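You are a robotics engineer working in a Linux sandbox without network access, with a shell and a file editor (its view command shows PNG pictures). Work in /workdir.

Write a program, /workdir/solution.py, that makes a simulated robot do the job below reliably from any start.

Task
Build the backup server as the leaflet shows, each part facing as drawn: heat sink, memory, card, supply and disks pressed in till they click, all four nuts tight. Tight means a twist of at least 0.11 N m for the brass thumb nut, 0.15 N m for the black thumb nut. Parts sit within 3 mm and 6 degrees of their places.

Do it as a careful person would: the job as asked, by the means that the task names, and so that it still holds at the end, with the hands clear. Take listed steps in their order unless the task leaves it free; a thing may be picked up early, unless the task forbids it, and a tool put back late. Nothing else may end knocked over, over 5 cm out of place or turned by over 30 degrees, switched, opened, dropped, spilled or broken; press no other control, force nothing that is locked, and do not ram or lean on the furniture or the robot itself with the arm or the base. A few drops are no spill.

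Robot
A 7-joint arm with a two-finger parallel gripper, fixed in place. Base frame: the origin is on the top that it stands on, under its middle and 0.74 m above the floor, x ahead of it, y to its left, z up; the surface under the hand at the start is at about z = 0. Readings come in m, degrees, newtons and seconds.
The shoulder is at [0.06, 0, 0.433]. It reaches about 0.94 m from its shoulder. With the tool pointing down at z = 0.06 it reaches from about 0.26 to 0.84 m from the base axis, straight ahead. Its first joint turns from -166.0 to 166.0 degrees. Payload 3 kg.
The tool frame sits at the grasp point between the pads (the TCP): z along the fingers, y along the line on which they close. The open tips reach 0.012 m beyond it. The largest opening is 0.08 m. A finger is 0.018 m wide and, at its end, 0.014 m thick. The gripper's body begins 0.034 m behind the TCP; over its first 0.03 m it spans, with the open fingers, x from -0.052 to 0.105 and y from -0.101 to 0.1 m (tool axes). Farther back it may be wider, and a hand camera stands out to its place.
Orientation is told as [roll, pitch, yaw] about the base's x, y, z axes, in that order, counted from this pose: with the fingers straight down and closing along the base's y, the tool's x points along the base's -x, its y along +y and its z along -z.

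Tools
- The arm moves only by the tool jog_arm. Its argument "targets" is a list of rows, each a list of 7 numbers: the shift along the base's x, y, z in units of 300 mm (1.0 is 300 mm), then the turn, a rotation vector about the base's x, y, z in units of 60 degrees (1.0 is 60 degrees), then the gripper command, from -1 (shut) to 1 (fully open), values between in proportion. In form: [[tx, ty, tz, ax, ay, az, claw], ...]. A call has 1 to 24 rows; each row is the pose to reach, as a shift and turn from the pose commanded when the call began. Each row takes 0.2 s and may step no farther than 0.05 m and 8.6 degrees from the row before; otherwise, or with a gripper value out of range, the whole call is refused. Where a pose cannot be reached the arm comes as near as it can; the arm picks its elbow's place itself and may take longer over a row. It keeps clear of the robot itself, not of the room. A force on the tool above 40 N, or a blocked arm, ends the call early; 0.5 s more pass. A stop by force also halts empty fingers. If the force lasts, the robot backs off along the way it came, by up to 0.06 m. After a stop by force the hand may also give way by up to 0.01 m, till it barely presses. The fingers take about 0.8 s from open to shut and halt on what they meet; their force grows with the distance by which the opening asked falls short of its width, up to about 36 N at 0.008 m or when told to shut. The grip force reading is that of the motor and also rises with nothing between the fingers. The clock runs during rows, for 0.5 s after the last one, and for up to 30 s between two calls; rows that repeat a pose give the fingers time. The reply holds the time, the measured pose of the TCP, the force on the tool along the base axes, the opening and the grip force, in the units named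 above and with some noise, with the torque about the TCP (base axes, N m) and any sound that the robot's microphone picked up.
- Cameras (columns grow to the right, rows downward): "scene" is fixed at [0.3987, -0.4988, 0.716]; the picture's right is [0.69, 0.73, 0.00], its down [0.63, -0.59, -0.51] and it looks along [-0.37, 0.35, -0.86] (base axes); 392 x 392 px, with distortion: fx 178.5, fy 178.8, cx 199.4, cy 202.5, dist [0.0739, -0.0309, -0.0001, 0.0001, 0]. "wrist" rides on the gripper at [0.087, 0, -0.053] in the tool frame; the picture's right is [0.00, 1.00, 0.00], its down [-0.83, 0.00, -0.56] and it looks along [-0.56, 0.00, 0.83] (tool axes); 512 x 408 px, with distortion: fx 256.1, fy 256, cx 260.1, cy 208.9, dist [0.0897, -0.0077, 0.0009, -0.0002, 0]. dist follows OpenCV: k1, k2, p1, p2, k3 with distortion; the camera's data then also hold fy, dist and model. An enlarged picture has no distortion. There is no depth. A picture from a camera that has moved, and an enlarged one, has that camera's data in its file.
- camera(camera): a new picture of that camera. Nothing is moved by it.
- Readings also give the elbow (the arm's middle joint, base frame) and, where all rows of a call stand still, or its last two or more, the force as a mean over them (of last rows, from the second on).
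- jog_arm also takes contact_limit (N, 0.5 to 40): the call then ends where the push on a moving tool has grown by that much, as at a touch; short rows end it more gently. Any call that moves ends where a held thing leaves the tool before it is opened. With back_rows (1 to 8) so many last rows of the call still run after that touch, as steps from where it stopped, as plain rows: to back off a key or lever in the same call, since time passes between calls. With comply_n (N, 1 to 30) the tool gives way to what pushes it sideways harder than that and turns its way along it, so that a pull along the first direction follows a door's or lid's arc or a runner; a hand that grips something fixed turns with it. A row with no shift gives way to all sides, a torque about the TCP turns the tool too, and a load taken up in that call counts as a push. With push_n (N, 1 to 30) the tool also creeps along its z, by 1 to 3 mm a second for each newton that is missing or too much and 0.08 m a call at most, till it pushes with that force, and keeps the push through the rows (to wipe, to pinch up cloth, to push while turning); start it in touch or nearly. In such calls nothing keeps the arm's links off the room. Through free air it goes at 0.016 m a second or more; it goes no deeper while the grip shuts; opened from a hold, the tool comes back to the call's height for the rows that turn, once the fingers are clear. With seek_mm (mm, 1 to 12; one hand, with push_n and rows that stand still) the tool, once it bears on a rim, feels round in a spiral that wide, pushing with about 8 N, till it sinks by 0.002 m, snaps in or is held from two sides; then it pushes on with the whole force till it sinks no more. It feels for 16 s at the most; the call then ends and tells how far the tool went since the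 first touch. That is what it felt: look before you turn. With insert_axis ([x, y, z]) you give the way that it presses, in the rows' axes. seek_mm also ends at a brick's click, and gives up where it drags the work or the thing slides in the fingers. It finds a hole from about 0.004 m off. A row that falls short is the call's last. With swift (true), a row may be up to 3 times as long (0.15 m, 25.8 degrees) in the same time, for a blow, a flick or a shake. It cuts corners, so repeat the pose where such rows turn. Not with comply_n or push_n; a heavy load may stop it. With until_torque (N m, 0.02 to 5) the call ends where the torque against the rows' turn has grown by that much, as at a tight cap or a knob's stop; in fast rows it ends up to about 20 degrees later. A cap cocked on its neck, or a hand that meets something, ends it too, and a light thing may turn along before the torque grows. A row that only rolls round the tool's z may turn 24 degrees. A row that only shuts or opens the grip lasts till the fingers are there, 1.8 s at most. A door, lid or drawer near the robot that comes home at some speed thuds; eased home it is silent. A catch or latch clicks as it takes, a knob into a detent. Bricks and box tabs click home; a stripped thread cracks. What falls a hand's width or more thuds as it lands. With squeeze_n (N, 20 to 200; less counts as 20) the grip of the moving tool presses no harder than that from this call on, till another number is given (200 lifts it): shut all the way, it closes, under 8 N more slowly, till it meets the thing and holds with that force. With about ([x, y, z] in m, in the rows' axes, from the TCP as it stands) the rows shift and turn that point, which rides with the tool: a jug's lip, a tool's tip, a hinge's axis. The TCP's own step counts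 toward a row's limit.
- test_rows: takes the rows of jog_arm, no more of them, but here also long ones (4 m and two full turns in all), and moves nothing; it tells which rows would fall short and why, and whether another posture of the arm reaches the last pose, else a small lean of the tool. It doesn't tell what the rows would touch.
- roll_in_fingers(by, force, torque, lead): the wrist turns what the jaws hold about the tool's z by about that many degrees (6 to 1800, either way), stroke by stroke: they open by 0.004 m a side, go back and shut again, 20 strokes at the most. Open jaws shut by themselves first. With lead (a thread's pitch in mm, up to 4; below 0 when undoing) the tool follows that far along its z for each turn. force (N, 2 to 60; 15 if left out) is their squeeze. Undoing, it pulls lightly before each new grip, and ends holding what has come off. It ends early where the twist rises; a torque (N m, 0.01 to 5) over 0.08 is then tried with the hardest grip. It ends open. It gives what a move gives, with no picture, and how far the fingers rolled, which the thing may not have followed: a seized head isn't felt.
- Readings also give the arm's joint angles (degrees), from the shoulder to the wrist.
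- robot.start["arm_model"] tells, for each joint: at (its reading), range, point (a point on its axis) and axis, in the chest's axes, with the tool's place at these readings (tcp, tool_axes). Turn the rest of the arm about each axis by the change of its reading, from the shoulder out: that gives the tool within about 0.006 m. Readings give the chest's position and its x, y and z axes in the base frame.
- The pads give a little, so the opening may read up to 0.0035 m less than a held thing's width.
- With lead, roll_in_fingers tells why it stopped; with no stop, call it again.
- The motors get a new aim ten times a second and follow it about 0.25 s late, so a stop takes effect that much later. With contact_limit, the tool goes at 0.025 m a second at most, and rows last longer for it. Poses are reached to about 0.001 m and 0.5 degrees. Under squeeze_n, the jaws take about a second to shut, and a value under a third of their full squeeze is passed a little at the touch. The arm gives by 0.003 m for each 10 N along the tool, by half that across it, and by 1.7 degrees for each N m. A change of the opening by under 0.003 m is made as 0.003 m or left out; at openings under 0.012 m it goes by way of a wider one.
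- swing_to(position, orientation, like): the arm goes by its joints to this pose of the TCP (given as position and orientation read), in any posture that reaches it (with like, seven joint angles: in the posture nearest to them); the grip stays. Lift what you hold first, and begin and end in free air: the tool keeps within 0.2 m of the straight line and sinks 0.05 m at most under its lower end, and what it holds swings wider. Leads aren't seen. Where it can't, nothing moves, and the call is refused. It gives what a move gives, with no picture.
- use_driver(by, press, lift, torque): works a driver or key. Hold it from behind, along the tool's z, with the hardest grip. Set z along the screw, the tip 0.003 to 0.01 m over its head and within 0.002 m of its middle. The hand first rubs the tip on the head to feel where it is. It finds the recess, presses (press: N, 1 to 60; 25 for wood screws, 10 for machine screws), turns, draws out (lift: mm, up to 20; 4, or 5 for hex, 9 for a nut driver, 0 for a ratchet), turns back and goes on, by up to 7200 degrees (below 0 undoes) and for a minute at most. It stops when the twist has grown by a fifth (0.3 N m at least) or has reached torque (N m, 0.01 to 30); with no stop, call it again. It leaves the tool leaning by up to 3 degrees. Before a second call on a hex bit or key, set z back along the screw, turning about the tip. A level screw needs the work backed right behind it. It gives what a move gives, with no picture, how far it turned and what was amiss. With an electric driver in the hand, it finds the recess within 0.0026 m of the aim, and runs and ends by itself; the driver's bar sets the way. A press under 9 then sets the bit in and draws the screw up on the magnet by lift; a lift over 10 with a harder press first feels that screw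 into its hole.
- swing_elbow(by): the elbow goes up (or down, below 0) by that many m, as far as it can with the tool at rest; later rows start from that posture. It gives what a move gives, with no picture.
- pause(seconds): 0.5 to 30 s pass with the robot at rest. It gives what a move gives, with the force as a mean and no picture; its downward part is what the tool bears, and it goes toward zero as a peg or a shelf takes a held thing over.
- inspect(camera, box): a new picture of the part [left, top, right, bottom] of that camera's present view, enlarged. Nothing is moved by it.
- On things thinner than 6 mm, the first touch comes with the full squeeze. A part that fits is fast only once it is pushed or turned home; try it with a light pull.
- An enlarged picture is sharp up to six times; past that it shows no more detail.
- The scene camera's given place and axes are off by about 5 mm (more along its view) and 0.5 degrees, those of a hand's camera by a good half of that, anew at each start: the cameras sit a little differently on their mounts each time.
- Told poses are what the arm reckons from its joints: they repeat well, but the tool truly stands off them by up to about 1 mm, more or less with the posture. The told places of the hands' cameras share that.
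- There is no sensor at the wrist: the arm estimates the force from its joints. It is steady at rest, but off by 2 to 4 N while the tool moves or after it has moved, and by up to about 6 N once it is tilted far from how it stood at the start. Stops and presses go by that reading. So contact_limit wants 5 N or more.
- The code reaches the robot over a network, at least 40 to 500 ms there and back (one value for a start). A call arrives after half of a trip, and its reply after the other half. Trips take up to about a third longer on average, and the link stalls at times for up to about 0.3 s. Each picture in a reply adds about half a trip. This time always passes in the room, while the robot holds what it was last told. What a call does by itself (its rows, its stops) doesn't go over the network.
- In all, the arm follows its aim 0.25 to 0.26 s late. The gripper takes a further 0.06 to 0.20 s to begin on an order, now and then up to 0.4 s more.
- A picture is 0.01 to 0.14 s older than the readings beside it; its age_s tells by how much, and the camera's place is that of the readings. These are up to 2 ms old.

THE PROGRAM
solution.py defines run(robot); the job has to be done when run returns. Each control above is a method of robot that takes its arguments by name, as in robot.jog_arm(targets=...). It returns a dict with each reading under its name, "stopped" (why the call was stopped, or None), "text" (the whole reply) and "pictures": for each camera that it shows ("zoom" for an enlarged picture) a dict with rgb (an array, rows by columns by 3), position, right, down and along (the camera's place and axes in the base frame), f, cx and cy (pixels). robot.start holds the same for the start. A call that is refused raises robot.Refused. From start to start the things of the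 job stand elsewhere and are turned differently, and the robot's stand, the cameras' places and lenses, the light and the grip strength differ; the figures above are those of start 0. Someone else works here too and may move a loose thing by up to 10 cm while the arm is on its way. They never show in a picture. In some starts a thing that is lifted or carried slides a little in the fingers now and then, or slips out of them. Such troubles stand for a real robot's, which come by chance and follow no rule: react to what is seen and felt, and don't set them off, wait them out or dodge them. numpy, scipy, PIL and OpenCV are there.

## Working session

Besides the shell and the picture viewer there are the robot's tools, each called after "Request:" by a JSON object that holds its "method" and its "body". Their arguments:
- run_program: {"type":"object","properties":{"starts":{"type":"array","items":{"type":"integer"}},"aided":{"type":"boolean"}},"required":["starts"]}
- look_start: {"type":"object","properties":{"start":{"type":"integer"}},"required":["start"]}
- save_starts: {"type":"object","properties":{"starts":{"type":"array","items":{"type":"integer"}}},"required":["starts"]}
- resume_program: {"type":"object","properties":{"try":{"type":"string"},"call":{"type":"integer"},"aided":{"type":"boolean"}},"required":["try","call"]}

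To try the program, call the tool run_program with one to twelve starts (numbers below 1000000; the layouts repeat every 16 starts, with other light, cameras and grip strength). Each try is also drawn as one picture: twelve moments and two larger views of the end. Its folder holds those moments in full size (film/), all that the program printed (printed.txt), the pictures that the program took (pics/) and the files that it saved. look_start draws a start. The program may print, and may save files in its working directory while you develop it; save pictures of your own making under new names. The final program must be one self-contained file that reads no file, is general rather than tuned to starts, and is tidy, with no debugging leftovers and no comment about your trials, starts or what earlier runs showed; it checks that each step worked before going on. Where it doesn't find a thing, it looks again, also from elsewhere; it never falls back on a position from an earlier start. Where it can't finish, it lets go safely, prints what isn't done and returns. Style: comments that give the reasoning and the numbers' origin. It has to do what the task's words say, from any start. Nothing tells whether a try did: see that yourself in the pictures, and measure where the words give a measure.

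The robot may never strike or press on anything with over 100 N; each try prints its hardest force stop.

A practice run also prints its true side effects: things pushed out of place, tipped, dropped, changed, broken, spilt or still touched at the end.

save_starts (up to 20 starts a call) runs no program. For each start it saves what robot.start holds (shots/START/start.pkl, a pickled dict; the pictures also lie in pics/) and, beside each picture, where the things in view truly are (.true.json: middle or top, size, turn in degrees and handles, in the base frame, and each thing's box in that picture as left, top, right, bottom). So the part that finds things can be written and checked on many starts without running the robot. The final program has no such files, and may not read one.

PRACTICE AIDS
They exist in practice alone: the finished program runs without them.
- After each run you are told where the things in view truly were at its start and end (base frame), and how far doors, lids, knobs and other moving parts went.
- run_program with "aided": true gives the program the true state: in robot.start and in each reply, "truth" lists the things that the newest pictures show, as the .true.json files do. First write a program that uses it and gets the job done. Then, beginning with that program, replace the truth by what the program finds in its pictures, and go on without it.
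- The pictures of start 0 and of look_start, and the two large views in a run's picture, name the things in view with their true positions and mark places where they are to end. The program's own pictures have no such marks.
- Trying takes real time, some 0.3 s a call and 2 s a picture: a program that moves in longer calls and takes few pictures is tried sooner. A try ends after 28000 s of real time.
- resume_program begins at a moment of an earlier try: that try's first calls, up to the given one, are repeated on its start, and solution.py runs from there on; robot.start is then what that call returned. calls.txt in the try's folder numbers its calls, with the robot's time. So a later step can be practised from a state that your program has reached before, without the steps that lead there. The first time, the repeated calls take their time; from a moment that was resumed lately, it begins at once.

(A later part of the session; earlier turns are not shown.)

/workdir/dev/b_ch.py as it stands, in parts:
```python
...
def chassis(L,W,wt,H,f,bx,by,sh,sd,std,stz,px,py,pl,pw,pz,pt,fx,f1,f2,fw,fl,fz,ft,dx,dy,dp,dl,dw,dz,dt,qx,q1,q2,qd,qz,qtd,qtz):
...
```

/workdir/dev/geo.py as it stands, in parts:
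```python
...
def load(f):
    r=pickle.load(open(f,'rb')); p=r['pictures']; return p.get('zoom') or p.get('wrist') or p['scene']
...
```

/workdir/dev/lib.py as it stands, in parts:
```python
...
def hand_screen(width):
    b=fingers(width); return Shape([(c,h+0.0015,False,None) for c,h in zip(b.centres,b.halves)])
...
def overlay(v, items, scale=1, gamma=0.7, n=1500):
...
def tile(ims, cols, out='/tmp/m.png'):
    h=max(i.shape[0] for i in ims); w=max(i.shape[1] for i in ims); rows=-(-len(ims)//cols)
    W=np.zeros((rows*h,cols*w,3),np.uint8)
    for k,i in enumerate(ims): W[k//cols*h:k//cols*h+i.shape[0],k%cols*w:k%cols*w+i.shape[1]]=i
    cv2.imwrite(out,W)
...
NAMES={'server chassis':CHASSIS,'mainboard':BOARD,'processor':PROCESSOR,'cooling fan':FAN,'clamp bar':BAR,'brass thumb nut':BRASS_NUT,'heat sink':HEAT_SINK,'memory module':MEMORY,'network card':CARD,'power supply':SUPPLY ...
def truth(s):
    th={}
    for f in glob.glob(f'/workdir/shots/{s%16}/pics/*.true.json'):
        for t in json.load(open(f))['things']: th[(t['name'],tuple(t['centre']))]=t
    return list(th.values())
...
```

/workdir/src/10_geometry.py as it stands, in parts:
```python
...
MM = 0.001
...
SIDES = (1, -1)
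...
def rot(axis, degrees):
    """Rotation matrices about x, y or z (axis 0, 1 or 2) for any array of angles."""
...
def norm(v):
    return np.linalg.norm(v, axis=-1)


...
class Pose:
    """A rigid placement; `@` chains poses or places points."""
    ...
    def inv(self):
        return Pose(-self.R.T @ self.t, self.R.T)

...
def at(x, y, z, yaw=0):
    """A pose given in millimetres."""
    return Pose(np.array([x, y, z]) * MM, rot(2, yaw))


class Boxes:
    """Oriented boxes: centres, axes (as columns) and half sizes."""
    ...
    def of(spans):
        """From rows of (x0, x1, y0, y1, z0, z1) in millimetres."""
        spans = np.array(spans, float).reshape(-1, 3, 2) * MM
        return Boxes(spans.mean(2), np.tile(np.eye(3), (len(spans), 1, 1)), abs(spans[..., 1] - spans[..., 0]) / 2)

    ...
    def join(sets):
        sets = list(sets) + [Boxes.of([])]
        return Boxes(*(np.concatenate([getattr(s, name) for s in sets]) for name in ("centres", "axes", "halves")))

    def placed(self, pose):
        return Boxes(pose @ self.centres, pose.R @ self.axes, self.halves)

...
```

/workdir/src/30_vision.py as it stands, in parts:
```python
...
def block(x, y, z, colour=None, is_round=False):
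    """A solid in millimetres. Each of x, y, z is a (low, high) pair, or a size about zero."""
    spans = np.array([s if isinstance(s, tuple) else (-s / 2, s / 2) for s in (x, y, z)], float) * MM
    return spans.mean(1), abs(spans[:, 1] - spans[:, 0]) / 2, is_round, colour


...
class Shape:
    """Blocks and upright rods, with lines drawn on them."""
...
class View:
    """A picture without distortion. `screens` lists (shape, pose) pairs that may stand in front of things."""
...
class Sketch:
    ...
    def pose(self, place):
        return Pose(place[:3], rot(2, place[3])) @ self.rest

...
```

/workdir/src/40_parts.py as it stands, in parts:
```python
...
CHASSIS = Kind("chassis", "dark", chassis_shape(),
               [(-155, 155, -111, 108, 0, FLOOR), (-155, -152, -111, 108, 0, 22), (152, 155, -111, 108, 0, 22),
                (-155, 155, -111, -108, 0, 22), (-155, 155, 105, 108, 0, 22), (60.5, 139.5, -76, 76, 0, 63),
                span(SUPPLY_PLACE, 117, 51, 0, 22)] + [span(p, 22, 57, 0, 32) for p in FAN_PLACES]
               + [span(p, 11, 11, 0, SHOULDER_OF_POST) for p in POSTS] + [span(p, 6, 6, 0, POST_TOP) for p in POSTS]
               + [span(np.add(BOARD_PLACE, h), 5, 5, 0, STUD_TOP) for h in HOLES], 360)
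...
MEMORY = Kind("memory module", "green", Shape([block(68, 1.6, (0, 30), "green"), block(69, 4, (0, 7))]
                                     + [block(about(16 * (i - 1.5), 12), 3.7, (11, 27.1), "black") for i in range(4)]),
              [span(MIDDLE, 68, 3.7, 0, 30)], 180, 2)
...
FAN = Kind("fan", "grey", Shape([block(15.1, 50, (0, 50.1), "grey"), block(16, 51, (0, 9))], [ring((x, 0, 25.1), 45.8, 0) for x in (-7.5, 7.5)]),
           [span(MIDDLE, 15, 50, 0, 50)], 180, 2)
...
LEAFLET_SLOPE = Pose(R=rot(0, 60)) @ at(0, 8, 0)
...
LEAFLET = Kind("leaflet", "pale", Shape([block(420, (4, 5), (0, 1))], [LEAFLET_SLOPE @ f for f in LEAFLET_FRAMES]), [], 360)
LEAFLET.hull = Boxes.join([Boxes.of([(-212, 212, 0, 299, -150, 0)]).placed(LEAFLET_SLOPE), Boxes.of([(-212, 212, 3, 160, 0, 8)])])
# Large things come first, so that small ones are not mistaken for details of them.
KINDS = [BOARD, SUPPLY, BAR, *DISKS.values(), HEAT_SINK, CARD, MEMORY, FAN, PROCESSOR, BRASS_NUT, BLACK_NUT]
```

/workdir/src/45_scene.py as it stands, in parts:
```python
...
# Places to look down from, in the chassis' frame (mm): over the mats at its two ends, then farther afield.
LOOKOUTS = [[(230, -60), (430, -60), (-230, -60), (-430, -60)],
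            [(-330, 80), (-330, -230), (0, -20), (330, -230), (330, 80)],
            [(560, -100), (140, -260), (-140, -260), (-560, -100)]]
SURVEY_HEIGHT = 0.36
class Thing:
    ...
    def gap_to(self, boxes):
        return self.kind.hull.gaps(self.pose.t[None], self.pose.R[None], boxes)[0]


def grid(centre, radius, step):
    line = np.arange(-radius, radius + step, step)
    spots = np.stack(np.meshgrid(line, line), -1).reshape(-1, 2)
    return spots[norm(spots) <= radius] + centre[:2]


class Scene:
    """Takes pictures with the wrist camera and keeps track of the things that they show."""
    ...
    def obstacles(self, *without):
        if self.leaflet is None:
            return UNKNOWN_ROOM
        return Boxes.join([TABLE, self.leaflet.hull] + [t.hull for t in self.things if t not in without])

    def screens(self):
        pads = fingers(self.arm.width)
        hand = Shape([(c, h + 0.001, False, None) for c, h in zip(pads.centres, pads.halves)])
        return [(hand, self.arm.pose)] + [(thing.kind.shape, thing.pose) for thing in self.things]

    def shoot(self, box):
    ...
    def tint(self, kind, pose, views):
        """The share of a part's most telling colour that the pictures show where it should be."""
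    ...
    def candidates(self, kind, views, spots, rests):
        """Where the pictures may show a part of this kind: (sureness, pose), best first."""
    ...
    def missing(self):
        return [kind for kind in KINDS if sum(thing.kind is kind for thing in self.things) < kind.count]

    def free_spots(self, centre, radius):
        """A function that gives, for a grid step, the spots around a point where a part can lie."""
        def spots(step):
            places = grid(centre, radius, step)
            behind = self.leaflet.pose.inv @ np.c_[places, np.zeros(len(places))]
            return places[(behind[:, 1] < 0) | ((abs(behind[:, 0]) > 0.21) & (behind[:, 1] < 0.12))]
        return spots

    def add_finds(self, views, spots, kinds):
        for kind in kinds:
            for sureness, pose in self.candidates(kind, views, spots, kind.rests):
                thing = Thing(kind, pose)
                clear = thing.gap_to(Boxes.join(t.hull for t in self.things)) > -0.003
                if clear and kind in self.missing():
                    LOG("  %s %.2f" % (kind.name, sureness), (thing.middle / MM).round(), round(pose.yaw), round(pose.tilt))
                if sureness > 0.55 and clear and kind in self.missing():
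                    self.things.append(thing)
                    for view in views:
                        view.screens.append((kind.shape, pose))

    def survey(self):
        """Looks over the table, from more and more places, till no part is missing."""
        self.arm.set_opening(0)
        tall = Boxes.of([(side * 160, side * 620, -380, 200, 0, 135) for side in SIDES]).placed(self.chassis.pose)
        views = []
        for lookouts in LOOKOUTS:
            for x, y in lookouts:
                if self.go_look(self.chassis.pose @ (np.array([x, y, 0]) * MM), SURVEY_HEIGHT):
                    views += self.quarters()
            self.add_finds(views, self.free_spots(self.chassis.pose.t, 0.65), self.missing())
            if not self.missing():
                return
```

```bash
cd /workdir && for s in 18 20 24; do echo == $s; head -50 runs/015_start$s/log.txt; cat runs/015_start$s/printed.txt | head -5; ls runs/015_start$s | head -5; tail -3 runs/015_start$s/calls.txt; done
```

```text
== 18
chassis [np.float64(0.57), np.float64(0.23), np.float64(0.25)]
mount [ 6.12 -4.86  5.55] [-0.11 -0.   -0.1 ] chassis [319.89   1.02   0.  ] -92.31 leaflet [-20.7  143.99   0.17] 2.83 [np.float64(0.65), np.float64(0.65), np.float64(0.37), np.float64(0.25), np.float64(0.23), np.float64(0.23), np.float64(0.21), np.float64(0.19)]
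cpu 2.97
  mainboard 0.35 [364. 385.  20.] -90 0
  power supply 0.39 [ 186. -248.   29.] -89 1
  power supply 0.28 [ 186. -204.   29.] 91 1
  power supply 0.25 [ 187. -278.   29.] -89 2
  power supply 0.17 [ -95. -291.   28.] -91 0
  clamp bar 0.42 [ 396. -407.   13.] 79 2
  clamp bar 0.32 [ 460. -420.   13.] 79 3
  clamp bar 0.29 [-127. -342.   10.] 1 2
  clamp bar 0.26 [ 359. -400.   13.] 79 2
  orange disk 0.39 [ 344. -224.   69.] -90 0
  orange disk 0.33 [ 344. -224.   61.] 90 0
  orange disk 0.27 [ 346. -260.   67.] 93 0
  orange disk 0.26 [ 345. -243.   67.] -90 1
  orange disk 0.25 [ 343. -210.   60.] -100 1
  orange disk 0.22 [ 341. -242.   68.] 100 1
  blue disk 0.44 [ 436. -329.   67.] -90 0
  blue disk 0.41 [ 344. -330.   68.] -90 0
  blue disk 0.39 [ 436. -329.   68.] 90 0
  blue disk 0.36 [ 436. -224.   68.] -90 1
  blue disk 0.31 [ 441. -326.   61.] 91 1
  blue disk 0.29 [ 450. -353.   59.] -164 2
  blue disk 0.24 [ 387. -224.   68.] 96 1
  blue disk 0.24 [ 439. -262.   65.] 93 1
  blue disk 0.22 [ 425. -217.   61.] 91 1
  heat sink 0.39 [209. 344.  23.] 90 0
  heat sink 0.30 [206. 334.  18.] 90 1
  heat sink 0.26 [207. 363.  14.] 75 1
  heat sink 0.20 [203. 343.  25.] 57 1
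  card 0.43 [294. 244.  31.] -90 1
  card 0.30 [289. 244.  31.] -90 1
  card 0.29 [300. 245.  31.] -90 1
  card 0.28 [294. 247.  31.] 94 2
  memory module 0.31 [361. 245.  20.] 90 2
  memory module 0.28 [410. 245.  20.] 91 1
  memory module 0.28 [360. 262.  20.] 90 2
  memory module 0.25 [361. 229.  17.] 91 1
  memory module 0.24 [299. 362.  15.] 90 1
  memory module 0.23 [408. 233.  24.] 91 1
  fan 0.46 [ 273. -205.   34.] 90 1
  fan 0.46 [ 274. -260.   33.] 90 0
  fan 0.35 [ 339. -214.   25.] 0 1
  fan 0.31 [130. 186.  28.] 0 4
  processor 0.44 [208. 414.  21.] 0 3
  processor 0.33 [214. 414.  21.] 90 1
  processor 0.31 [206. 424.   4.] 90 3
  brass thumb nut 0.42 [205. 229.  20.] 1 1
  brass thumb nut 0.35 [104. 243.  10.] -118 89
solution.py:1090: RuntimeWarning: overflow encountered in scalar add
  return sum(values) / 255 / (len(values) + 3)
missing ['mainboard', 'power supply', 'clamp bar', 'orange disk', 'blue disk', 'heat sink', 'card', 'memory module', 'fan', 'processor', 'brass thumb nut', 'black thumb nut'] [57]
calls.txt
film
film.png
log.txt
pics
81 144.3 s inspect
82 144.9 s inspect
83 145.6 s inspect
== 20
chassis [np.float64(0.65), np.float64(0.32), np.float64(0.25)]
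mount [-0.59 -2.85  1.89] [-0.25  0.09  0.28] chassis [276.88  10.9    0.  ] -90.19 leaflet [-49.58 135.15   0.28] -0.61 [np.float64(0.7), np.float64(0.56), np.float64(0.29), np.float64(0.27), np.float64(0.26), np.float64(0.25), np.float64(0.24), np.float64(0.21)]
cpu 3.05
  mainboard 0.36 [315. 385.  20.] -90 0
  power supply 0.45 [ 137. -247.   28.] -90 0
  power supply 0.35 [ 137. -203.   28.] 90 0
  power supply 0.28 [ 137. -276.   28.] -90 1
  power supply 0.26 [-157. -274.   29.] -89 1
  clamp bar 0.48 [ 275. -417.   13.] 90 1
  clamp bar 0.38 [ 311. -417.   13.] 90 1
  clamp bar 0.38 [ 241. -417.   13.] 90 1
  clamp bar 0.33 [-170.  297.    6.] 0 2
  orange disk 0.43 [ 296. -224.   66.] -90 1
  orange disk 0.41 [ 341. -329.   67.] -91 0
  orange disk 0.37 [ 296. -224.   65.] 90 1
  orange disk 0.28 [ 292. -214.   67.] -101 1
  orange disk 0.28 [ 288. -241.   67.] 86 0
  orange disk 0.27 [ 296. -196.   63.] -92 2
  blue disk 0.42 [ 388. -329.   67.] -90 0
  blue disk 0.38 [ 388. -224.   67.] -90 0
  blue disk 0.37 [ 342. -224.   67.] -90 0
  blue disk 0.26 [ 380. -332.   58.] 90 1
  blue disk 0.25 [ 376. -337.   65.] -93 1
  blue disk 0.25 [ 394. -355.   67.] -163 1
  blue disk 0.24 [ 338. -224.   61.] 98 1
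  blue disk 0.24 [ 377. -224.   69.] 109 0
  blue disk 0.21 [ 376. -216.   65.] -111 1
  blue disk 0.18 [ 350. -240.   62.] -123 1
  heat sink 0.43 [ 51. 284.  15.] 89 0
  heat sink 0.38 [ 60. 283.  17.] 88 2
  heat sink 0.24 [ 45. 288.  15.] 116 2
  heat sink 0.22 [ 72. 288.  25.] 61 0
  card 0.46 [245. 245.  31.] -90 0
  card 0.30 [253. 245.  31.] -90 0
  card 0.28 [244. 247.  30.] 94 2
  card 0.25 [251. 245.  31.] 90 1
  memory module 0.36 [360. 245.  24.] 90 0
  memory module 0.36 [309. 246.  24.] 90 2
  memory module 0.34 [313. 236.  13.] 90 1
  memory module 0.33 [309. 261.  24.] 90 3
  memory module 0.30 [361. 261.  23.] 89 2
  memory module 0.30 [359. 229.  24.] 90 3
  fan 0.48 [ 225. -204.   33.] 90 0
  fan 0.47 [ 245. -345.   32.] 116 1
  fan 0.36 [ 294. -215.   24.] 173 1
  fan 0.36 [ 295. -234.   30.] -1 4
  fan 0.33 [ 299. -204.   23.] -5 1
  fan 0.27 [407. 212.  24.] 0 1
  processor 0.44 [160. 416.  20.] 0 1
  processor 0.32 [157. 423.   6.] 89 1
solution.py:1090: RuntimeWarning: overflow encountered in scalar add
  return sum(values) / 255 / (len(values) + 3)
missing ['mainboard', 'power supply', 'clamp bar', 'orange disk', 'blue disk', 'heat sink', 'card', 'memory module', 'fan', 'processor', 'brass thumb nut', 'black thumb nut'] [57]
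calls.txt
film
film.png
log.txt
pics
83 113.4 s inspect
84 113.5 s inspect
85 113.6 s inspect
== 24
chassis [np.float64(0.67), np.float64(0.35), np.float64(0.24)]
mount [-1.19  0.16  7.41] [0.07 0.21 0.09] chassis [ 349.95 -105.67   -0.01] -134.38 leaflet [ 12.36 140.94  -0.24] -0.32 [np.float64(0.73), np.float64(0.57), np.float64(0.39), np.float64(0.28), np.float64(0.26), np.float64(0.25), np.float64(0.23), np.float64(0.21)]
cpu 2.72
  mainboard 0.34 [636. 121.  19.] -135 0
  power supply 0.39 [  63. -201.   29.] -135 0
  power supply 0.28 [  94. -170.   30.] 45 0
  power supply 0.27 [  47. -216.   25.] -135 2
  power supply 0.22 [  63. -154.   27.] 135 1
  clamp bar 0.48 [  41. -418.   13.] 45 0
  clamp bar 0.40 [  17. -394.   14.] 45 0
  clamp bar 0.38 [  65. -442.   13.] 45 0
  clamp bar 0.31 [  -7. -371.   14.] 45 0
  orange disk 0.40 [ 150. -402.   67.] -134 1
  orange disk 0.31 [ 197. -293.   58.] -135 1
  orange disk 0.29 [ 189. -295.   64.] 47 0
  orange disk 0.27 [ 147. -401.   59.] 59 0
  orange disk 0.27 [ 183. -288.   65.] 25 1
  orange disk 0.26 [ 144. -412.   60.] -122 0
  blue disk 0.42 [ 118. -370.   68.] -135 0
  blue disk 0.42 [ 183. -435.   68.] -135 1
  blue disk 0.36 [ 118. -370.   60.] 45 0
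  blue disk 0.26 [ 109. -379.   59.] 56 0
  blue disk 0.26 [ 106. -365.   68.] -112 1
  blue disk 0.26 [ 109. -380.   59.] -124 1
  blue disk 0.25 [ 139. -343.   62.] -135 0
  blue disk 0.25 [ 123. -359.   67.] -149 0
  blue disk 0.23 [ 102. -392.   59.] 57 0
  blue disk 0.21 [ 123. -353.   68.] -114 1
  heat sink 0.38 [497. 204.  26.] 45 0
  heat sink 0.28 [507. 215.  18.] 46 1
  heat sink 0.28 [498. 193.  26.] 22 1
  heat sink 0.26 [490. 215.  13.] 32 0
  card 0.44 [488.  71.  31.] -134 1
  card 0.30 [492.  67.  31.] -135 0
  card 0.28 [488.  72.  31.] 46 2
  card 0.23 [496.  62.  32.] 46 1
  memory module 0.33 [570. -10.  21.] 45 0
  memory module 0.32 [534.  26.  20.] 46 2
  memory module 0.29 [545.  37.  20.] 46 2
  memory module 0.27 [581.   1.  20.] 45 0
  memory module 0.26 [523.  13.  15.] 45 2
  memory module 0.26 [559. -23.  17.] 45 0
  fan 0.47 [ 155. -232.   35.] 46 2
  fan 0.44 [  72. -330.   33.] 10 0
  fan 0.36 [ 198. -287.   23.] 129 1
  fan 0.32 [ 125. -358.   23.] 136 1
  fan 0.32 [ 114. -370.   23.] 135 2
  fan 0.32 [ 106. -379.   27.] 133 1
  processor 0.43 [547. 252.  20.] 46 3
  processor 0.31 [550. 259.   7.] 46 2
solution.py:1090: RuntimeWarning: overflow encountered in scalar add
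  return sum(values) / 255 / (len(values) + 3)
missing ['mainboard', 'power supply', 'clamp bar', 'orange disk', 'blue disk', 'heat sink', 'card', 'memory module', 'fan', 'processor', 'brass thumb nut', 'black thumb nut'] [53]
calls.txt
film
film.png
log.txt
pics
75 109.5 s inspect
76 109.7 s inspect
77 109.8 s inspect
```

```bash
cd /workdir && sed -i 's|return sum(values) / 255 / (len(values) + 3)|return np.sum(values, dtype=float) / 255 / (len(values) + 3)|' src/45_scene.py && cat >> dev/lib.py <<'EOF'
def LOG(*a): print(*[("%.2f" % x if isinstance(x, float) else x) for x in a])
BYNAME={k.name:k for k in KINDS+[CHASSIS]}
def loadv(f):
    r=pickle.load(open(f,'rb')); R=r['told'][1]
    pic=dict(rgb=cv2.imdecode(r['rgb'],1),position=r['told'][0],right=R[:,0],down=R[:,1],along=R[:,2],f=r['f'],cx=r['centre'][0]+0.2,cy=r['centre'][1]+0.2)
    tool=Pose(*r['tool']); things=[Thing(BYNAME[n],Pose(t,R)) for n,t,R in r['things']]
    v=View(pic,Pose(*r['mount']),[(hand_screen(r['width']),tool)]+[(t.kind.shape,t.pose) for t in things],r['white']); v.name=f.split('/')[-1][:-4]; v.tool=tool; v.things=things; v.width=r['width']
    return v
def offline_scene(v):
    s=Scene.__new__(Scene); s.things=list(v.things); s.sketches={}; s.chassis=next(t for t in s.things if t.kind is CHASSIS); s.leaflet=Thing(LEAFLET,s.chassis.pose@at(0,140,0)); s.white=v.white
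    return s
EOF
cat > dev/t_survey.py <<'EOF'
exec(open('/workdir/dev/lib.py').read())
run=sys.argv[1]; s=int(run.split('start')[1])
views=[loadv(f) for f in sorted(glob.glob(f'/workdir/runs/{run}/v*.pkl'))]
views=[v for v in views if v.f>400][:int(sys.argv[2]) if len(sys.argv)>2 else 16]
scene=offline_scene(views[0]); t=time.process_time()
scene.add_finds(views,scene.free_spots(scene.chassis.pose.t,0.65),scene.missing())
print('cpu',time.process_time()-t,'missing',[k.name for k in scene.missing()])
T=truth(s)
for th in scene.things:
    c=[x for x in T if NAMES.get(x['name']) is th.kind or (x['name']=='hard disk' and 'disk' in th.kind.name)]
    if c:
        x=min(c,key=lambda x:norm(np.array(x['centre'])-th.middle)); print(th.kind.name,((th.middle-x['centre'])/MM).round(1),round(th.pose.yaw),round(th.pose.tilt),x.get('yaw',x.get('turn')))
EOF
export OPENBLAS_NUM_THREADS=1; python3 dev/t_survey.py 015_start18 > /tmp/a.txt & python3 dev/t_survey.py 015_start24 > /tmp/b.txt; wait; cat /tmp/a.txt /tmp/b.txt
```

```text
  mainboard 0.64 [364. 385.  20.] -90 0
  power supply 0.70 [ 186. -248.   29.] -89 1
  clamp bar 0.76 [ 396. -407.   13.] 79 3
  orange disk 0.70 [ 344. -225.   69.] -90 0
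  blue disk 0.77 [ 436. -329.   67.] -90 0
  blue disk 0.74 [ 344. -329.   68.] -90 0
  blue disk 0.65 [ 436. -224.   68.] -90 1
  blue disk 0.46 [ 387. -224.   72.] 96 1
  blue disk 0.38 [ 425. -217.   61.] 91 1
  heat sink 0.70 [209. 344.  23.] 90 0
  card 0.77 [294. 244.  31.] -90 1
  memory module 0.58 [361. 246.  21.] 90 2
  memory module 0.49 [410. 245.  19.] 90 1
  memory module 0.41 [408. 233.  24.] 91 0
  memory module 0.34 [299. 362.  15.] 90 1
  fan 0.84 [566. 222.  25.] 88 2
  fan 0.84 [ 273. -205.   34.] 90 1
  processor 0.79 [208. 414.  21.] 0 3
  brass thumb nut 0.77 [205. 229.  20.] 1 1
  brass thumb nut 0.64 [104. 243.  10.] -118 89
  black thumb nut 0.80 [ 264. -304.   17.] -1 1
  black thumb nut 0.78 [ 194. -330.   17.] 0 1
cpu 12.264712916 missing ['orange disk', 'blue disk', 'memory module']
chassis [-0.4 -0.9 -0.3] -92 0 -93.0
mainboard [-1.4 -0.1  0.3] -90 0 -90.0
power supply [-0.7 -0.3  0.8] -89 1 -90.0
clamp bar [ 0.1  0.8 -0.2] 79 3 -101.0
orange disk [-1.4  0.5  0.8] -90 0 -90.0
blue disk [  -0.7 -104.1   -0.8] -90 0 -90.0
blue disk [  -1.1 -104.5    0.3] -90 0 -90.0
blue disk [-1.3  0.8 -0. ] -90 1 -90.0
heat sink [-1.2 -1.5 -0.8] 90 0 -90.0
card [-0.6 -0.5  0.4] -90 1 -90.0
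memory module [ 0.5  0.5 -2.5] 90 2 -90.0
fan [290.8 426.9  -7.6] 88 2 -90.0
fan [-1.7  0.1  1.3] 90 1 -90.0
processor [-1.5 -0.6  2.3] 0 3 -90.0
brass thumb nut [-0.4 -0.7  1.1] 1 1 -90.0
brass thumb nut [-0.5 -1.4  0.5] -118 89 -39.0
  mainboard 0.62 [636. 121.  19.] -135 0
  power supply 0.71 [  63. -201.   29.] -135 0
  clamp bar 0.87 [  41. -418.   13.] 45 0
  orange disk 0.71 [ 150. -402.   67.] -134 1
  orange disk 0.64 [ 194. -294.   66.] -134 1
  blue disk 0.81 [ 183. -435.   68.] -135 1
  blue disk 0.77 [ 118. -370.   68.] -135 0
  heat sink 0.70 [497. 204.  26.] 45 0
  card 0.79 [488.  71.  31.] -134 1
  memory module 0.60 [570. -10.  21.] 45 0
  memory module 0.59 [534.  26.  20.] 46 2
  fan 0.85 [ 155. -232.   35.] 46 2
  fan 0.80 [  72. -330.   33.] 10 0
  processor 0.78 [547. 252.  20.] 46 3
  brass thumb nut 0.74 [335. 204.  10.] 108 91
  brass thumb nut 0.71 [358. 236.   9.] -147 92
  black thumb nut 0.82 [ -53. -261.   18.] 1 0
  black thumb nut 0.79 [  -3. -286.   18.] 1 0
cpu 12.62404591 missing ['blue disk']
chassis [ 0.   0.2 -0.4] -134 0 -135.0
mainboard [ 0.3  1.  -0.6] -135 0 -135.0
power supply [0.2 0.8 1.4] -135 0 -135.0
clamp bar [1.4 0.8 0.4] 45 0 -135.0
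orange disk [ 1.3  1.8 -0.8] -134 1 -135.0
orange disk [ 2.5  3.  -2.1] -134 1 -135.0
blue disk [ 1.   1.4 -0.4] -135 1 -135.0
blue disk [-31.3  34.3  -0.4] -135 0 -135.0
heat sink [-0.9  1.6  1.9] 45 0 -135.0
card [-0.2  0.1  0.5] -134 1 -135.0
memory module [ 0.7  0.  -2.4] 45 0 -135.0
memory module [-0.3  0.9 -2.7] 46 2 -135.0
fan [-0.8  1.1  1.8] 46 2 -135.0
fan [ 0.1  0.4 -0.3] 10 0 -170.0
processor [-1.2  1.1  1.4] 46 3 -135.0
```

```bash
cd /workdir && cat > /tmp/v.py <<'EOF'
exec(open('/workdir/dev/lib.py').read())
run=sys.argv[1]
views=[loadv(f) for f in sorted(glob.glob(f'/workdir/runs/{run}/v*.pkl'))]
views=[v for v in views if v.f>400][:16]
ims=[cv2.resize(overlay(v,[]),None,fx=0.75,fy=0.75,interpolation=cv2.INTER_AREA) for v in views]
order=[0,1,4,5,2,3,6,7,8,9,12,13,10,11,14,15]
tile([ims[i] for i in order],4)
EOF
python3 /tmp/v.py 015_start18
```

```text
(no output)
```

View /tmp/m.png

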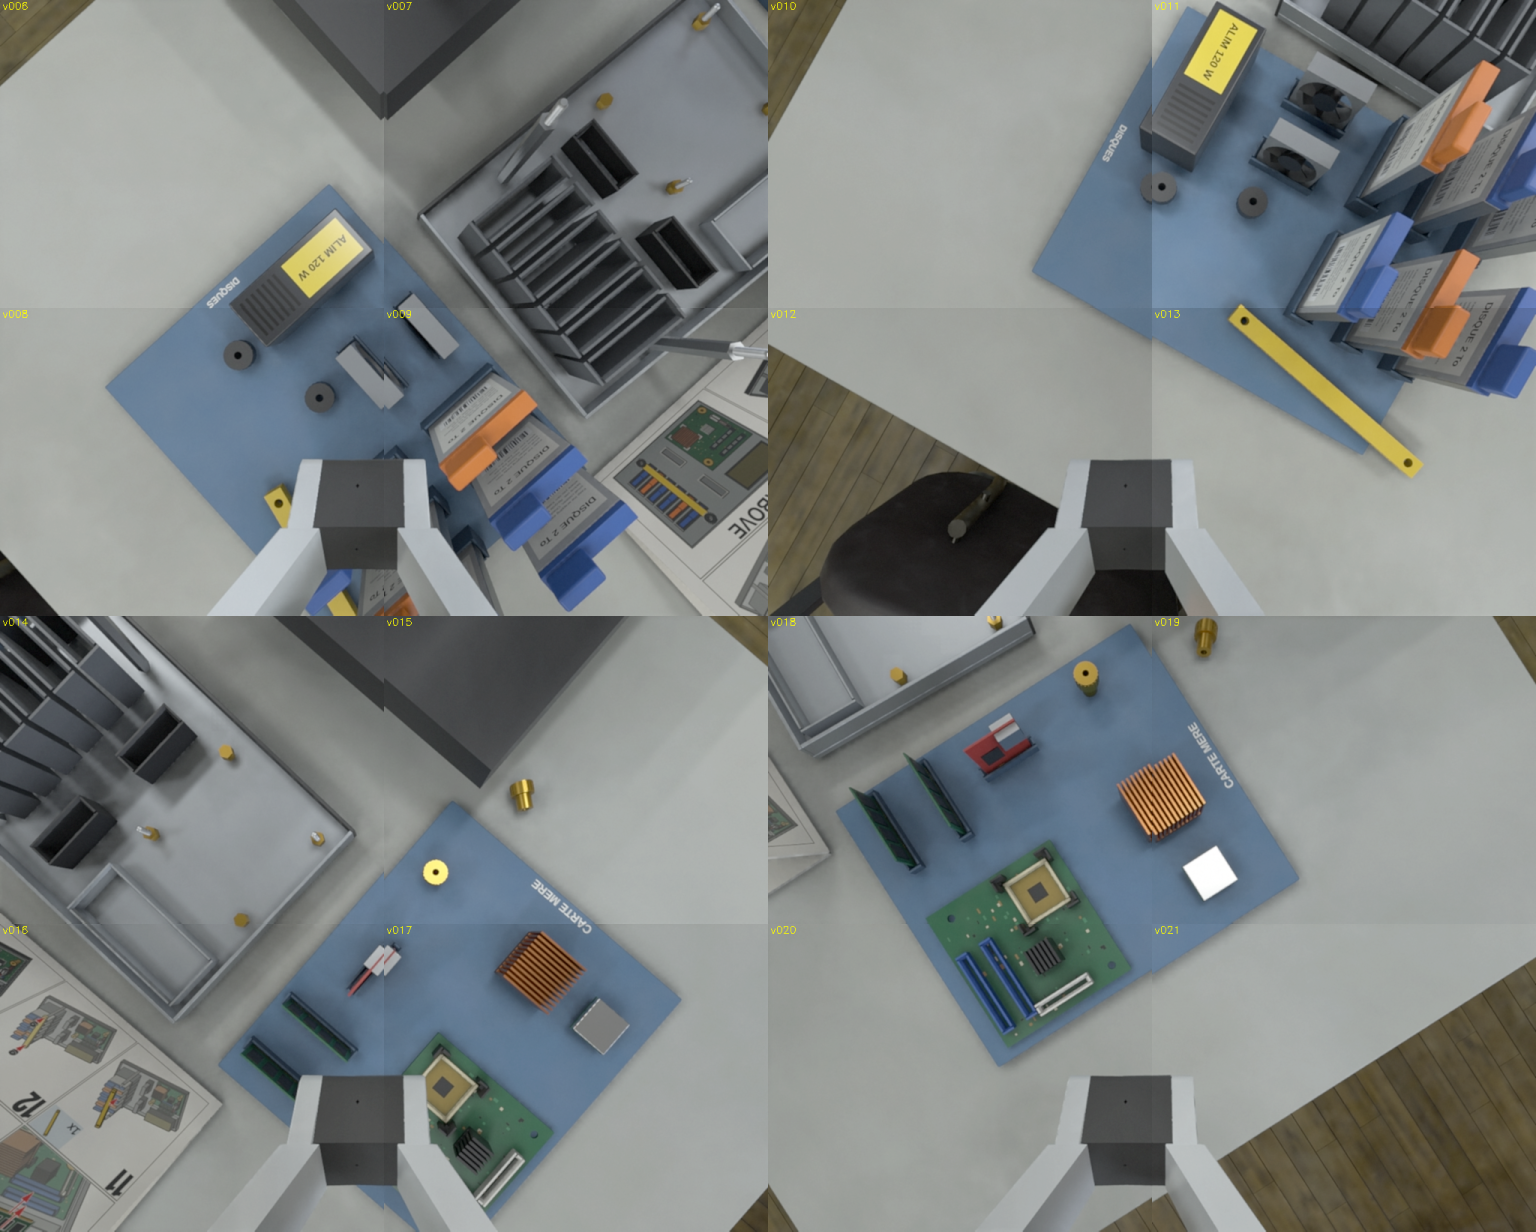

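```bash
cd /workdir && cat > /tmp/t.py <<'EOF'
exec(open('/workdir/dev/lib.py').read())
import collections
D=collections.defaultdict(list)
for s in range(16):
    T=truth(s); ch=[t for t in T if t['name']=='server chassis']
    if not ch: print(s,'no chassis'); continue
    ch=ch[0]; P=Pose(np.array(ch['centre'])*[1,1,0],rot(2,ch.get('yaw',ch.get('turn'))))
    for t in T: D[t['name']].append((P.inv@np.array(t['centre'])/MM).round().astype(int))
for k,v in D.items():
    v=np.array(v); print(k,len(v),'x',np.percentile(v[:,0],[0,25,50,75,100]),'y',np.percentile(v[:,1],[0,25,50,75,100]))
print(json.load(open(glob.glob('/workdir/shots/2/pics/*scene*.true.json')[0]))['things'][0])
EOF
python3 /tmp/t.py
```

```text
server chassis 16 x [0. 0. 0. 0. 0.] y [0. 0. 0. 0. 0.]
mainboard 16 x [-400.  -385.5 -379.  -371.5 -362. ] y [19.   31.25 41.5  56.   77.  ]
processor 12 x [-431.  -409.  -406.5 -399.5 -392. ] y [-138.  -125.5 -117.  -101.   -75. ]
cooling fan 32 x [201.   216.75 263.5  309.25 364.  ] y [-72.   -46.25 -35.   -29.75  -7.  ]
clamp bar 16 x [405.   418.5  422.   431.25 449.  ] y [-33.    -5.25   9.5   26.25  98.  ]
heat sink 13 x [-361. -342. -336. -327. -273.] y [-249. -134. -122. -102.  -81.]
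network card 15 x [-259. -244. -240. -231. -223.] y [-47.  -35.5 -27.  -18.   -5. ]
power supply 16 x [240.   250.75 257.   265.25 360.  ] y [-210.   -146.25 -132.   -118.75 -111.  ]
hard disk 64 x [218.  227.  236.  267.5 354. ] y [  4.    38.75  73.   108.5  139.  ]
black thumb nut 2 x [312.  331.5 351.  370.5 390. ] y [-95.   -88.75 -82.5  -76.25 -70.  ]
brass thumb nut 24 x [-392.   -294.75 -255.   -222.   -212.  ] y [-234.   -207.75 -132.   -120.5   -96.  ]
memory module 30 x [-262.   -246.75 -240.5  -229.   -221.  ] y [ 18.    38.25  64.    87.25 110.  ]
{'name': 'server chassis', 'centre': [0.319, 0.002, 0.065], 'size': [0.31, 0.219, 0.131], 'yaw': -93.0, 'tilt': 0, 'foot_top_z': [0.0, 0.131], 'box': [149, 138, 274, 259]}
```

```bash
cd /workdir && python3 - <<'EOF'
import re
p='src/45_scene.py'; s=open(p).read()
s=s.replace('''LOOKOUTS = [[(230, -60), (430, -60), (-230, -60), (-430, -60)],
            [(-330, 80), (-330, -230), (0, -20), (330, -230), (330, 80)],
            [(560, -100), (140, -260), (-140, -260), (-560, -100)]]''','''LOOKOUTS = [[(320, -90), (280, 90), (-300, 70), (-330, -130)],
            [(-450, 40), (-200, -60), (0, -20), (200, -40), (430, 60)],
            [(500, -180), (200, -260), (-200, -260), (-500, -180)]]''')
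s=s.replace('''        return [(hand, self.arm.pose)] + [(thing.kind.shape, thing.pose) for thing in self.things]
''','''        sheet = [(LEAFLET_SHEET, self.leaflet.pose @ LEAFLET_SLOPE)] if self.leaflet else []
        return [(hand, self.arm.pose)] + sheet + [(thing.kind.shape, thing.pose) for thing in self.things]
''')
a=s.index('    def free_spots'); b=s.index('    def survey')
s=s[:a]+'''    def free_spots(self, centre, radius):
        """A function that gives, for a grid step, the spots around a point that nothing known stands on."""
        def spots(step):
            places = grid(centre, radius, step)
            taken = Boxes.join([t.hull for t in self.things] + [LEAFLET_GROUND.placed(self.leaflet.pose)])
            offsets = np.pad(places[:, None] - taken.centres[:, :2], ((0, 0), (0, 0), (0, 1)))
            return places[(abs(np.einsum("kji,nkj->nki", taken.axes, offsets)) > taken.halves + 0.004).any(2).all(1)]
        return spots

    def add_finds(self, views, spots):
        """Looks for the missing parts. Each find explains some of the pictures, which may bring out one behind it."""
        for kind in self.missing():
            known = -1
            while kind in self.missing() and known < len(self.things):
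                known = len(self.things)
                for sureness, pose in self.candidates(kind, views, spots, kind.rests):
                    thing = Thing(kind, pose)
                    if thing.gap_to(self.obstacles()) > -0.004 and kind in self.missing():
                        LOG("  %s %.2f" % (kind.name, sureness), (thing.middle / MM).round(), round(pose.yaw), round(pose.tilt))
                        if sureness > 0.55:
                            self.things.append(thing)
                            for view in views:
                                view.screens.append((kind.shape, pose))

'''+s[b:]
s=s.replace('''        tall = Boxes.of([(side * 160, side * 620, -380, 200, 0, 135) for side in SIDES]).placed(self.chassis.pose)
''','').replace("self.free_spots(self.chassis.pose.t, 0.65), self.missing())","self.free_spots(self.chassis.pose.t, 0.65))")
open(p,'w').write(s)
p='src/40_parts.py'; s=open(p).read()
s=s.replace('''# Large things come''','''LEAFLET_SHEET = Shape([block(420, (0, 297), (-2, 0))])
LEAFLET_GROUND = Boxes.of([(-212, 212, 0, 400, 0, 8)])  # covered by it, or out of reach behind it
# Large things come''')
open(p,'w').write(s)
EOF
sed -i 's/,0.65),scene.missing())/,0.65))/' dev/t_survey.py
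sed -i 's/^t=time.process_time()//; s/^scene=offline_scene(views\[0\]); /scene=offline_scene(views[0]); [v.screens.append((LEAFLET_SHEET,scene.leaflet.pose@LEAFLET_SLOPE)) for v in views]; /' dev/t_survey.py
export OPENBLAS_NUM_THREADS=1; python3 dev/t_survey.py 015_start18 > /tmp/a.txt & python3 dev/t_survey.py 015_start20 > /tmp/b.txt; wait; grep -v '^[a-z].*\[' /tmp/a.txt;  grep -v '^[a-z].*\[ *-*[0-9]' /tmp/b.txt; grep cpu /tmp/a.txt; sed -n 1,12p runs/015_start18/calls.txt
```

```text
  mainboard 0.64 [364. 385.  20.] -90 0
  power supply 0.70 [ 186. -248.   29.] -89 1
  clamp bar 0.76 [ 396. -407.   13.] 79 3
  orange disk 0.70 [ 344. -225.   69.] -90 0
  orange disk 0.71 [ 390. -329.   67.] -90 0
  blue disk 0.81 [ 436. -329.   67.] -90 0
  blue disk 0.74 [ 344. -329.   68.] -90 0
  blue disk 0.66 [ 436. -224.   68.] -90 1
  blue disk 0.54 [ 445. -324.   56.] 90 0
  blue disk 0.46 [ 387. -224.   72.] 96 1
  blue disk 0.38 [ 425. -217.   61.] 91 1
  blue disk 0.50 [ 425. -332.   67.] -88 2
  blue disk 0.46 [ 387. -224.   68.] 96 1
  blue disk 0.34 [ 421. -218.   69.] 93 1
  heat sink 0.70 [209. 344.  23.] 90 0
  card 0.77 [294. 244.  31.] -90 1
  memory module 0.58 [361. 246.  21.] 90 2
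  memory module 0.49 [410. 245.  19.] 90 1
  memory module 0.41 [408. 233.  24.] 91 0
  memory module 0.41 [410. 261.  20.] 89 1
  memory module 0.49 [410. 245.  19.] 90 1
  memory module 0.41 [408. 233.  24.] 91 0
  memory module 0.41 [410. 261.  20.] 89 1
  memory module 0.30 [348. 248.  23.] 90 2
  memory module 0.28 [411. 213.  18.] 93 1
  memory module 0.27 [348. 260.  23.] 90 1
  fan 0.84 [566. 222.  25.] 88 2
  fan 0.84 [ 273. -205.   34.] 90 1
  processor 0.79 [208. 414.  21.] 0 3
  brass thumb nut 0.77 [205. 229.  20.] 0 1
  brass thumb nut 0.64 [104. 243.  10.] -118 89
  black thumb nut 0.80 [ 264. -304.   17.] -1 1
  black thumb nut 0.78 [ 194. -330.   17.] 0 1
  mainboard 0.66 [315. 385.  20.] -90 0
  power supply 0.81 [ 137. -247.   28.] -90 0
  clamp bar 0.88 [ 275. -417.   13.] 90 1
  orange disk 0.79 [ 296. -224.   66.] -90 1
  orange disk 0.74 [ 341. -330.   67.] -91 1
  blue disk 0.81 [ 388. -329.   67.] -90 0
  blue disk 0.68 [ 387. -224.   67.] -90 0
  blue disk 0.68 [ 342. -224.   67.] -90 0
  blue disk 0.51 [ 376. -337.   66.] -93 2
  heat sink 0.78 [ 51. 284.  15.] 89 0
  card 0.83 [245. 245.  31.] -90 0
  memory module 0.66 [360. 245.  24.] 90 0
  memory module 0.65 [309. 246.  24.] 90 1
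  fan 0.88 [ 225. -204.   33.] 90 0
  fan 0.85 [ 245. -345.   32.] 116 1
  processor 0.80 [160. 416.  20.] 0 1
  brass thumb nut 0.84 [155. 281.  19.] 0 0
  brass thumb nut 0.67 [155. 231.  20.] 0 1
  black thumb nut 0.83 [ 189. -323.   17.] 0 0
  black thumb nut 0.83 [  76. -345.    9.] -1 0
cpu 15.069817879999999 missing ['blue disk']
cpu 15.815568015999999 missing ['blue disk', 'memory module']
1 1.9 s jog_arm
2 4.1 s swing_to
3 4.6 s inspect
4 8.9 s swing_to
5 9.3 s inspect
6 12.4 s swing_to
7 12.9 s inspect
8 16.0 s swing_to
9 16.4 s inspect
10 19.5 s swing_to
11 19.9 s inspect
12 23.6 s jog_arm
```

```bash
cd /workdir && cat > /tmp/v.py <<'EOF'
exec(open('/workdir/dev/lib.py').read())
views=[loadv(f) for f in sorted(glob.glob(f'/workdir/runs/015_start18/v*.pkl'))]
views=[v for v in views if v.f>400][:16]
scene=offline_scene(views[0])
c=scene.candidates(FAN,views,scene.free_spots(np.array([.56,.22,0]),0.05),['upright'])
print([(round(s,2),p.t) for s,p in c])
m=scene.candidates(MEMORY,views,scene.free_spots(np.array([.39,.245,0]),0.05),['upright'])
print([(round(s,2),p.t,scene.tint(MEMORY,p,views)) for s,p in m])
items=[(FAN.shape,c[0][1])]+[(MEMORY.shape,p) for s,p in m[:2]]
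tile([overlay(v,items,1.5) for v in views if v.name in('v016','v018')],2)
EOF
python3 /tmp/v.py
```

```text
[(0.84, array([0.565, 0.221, 0.002])), (0.77, array([0.555, 0.223, 0.003])), (0.77, array([0.541, 0.223, 0.01 ])), (0.77, array([ 0.581,  0.219, -0.002])), (0.76, array([0.53 , 0.223, 0.008])), (0.7, array([0.515, 0.222, 0.001]))]
[(0.56, array([0.361, 0.245, 0.005]), np.float64(0.7091230936819172)), (0.52, array([0.41 , 0.245, 0.005]), np.float64(0.7601161946259986)), (0.51, array([0.361, 0.259, 0.006]), np.float64(0.6893895146711166)), (0.46, array([0.361, 0.23 , 0.005]), np.float64(0.6012889071712602)), (0.44, array([0.408, 0.233, 0.009]), np.float64(0.6110771581359817)), (0.42, array([0.411, 0.261, 0.002]), np.float64(0.7473039215686275))]
```

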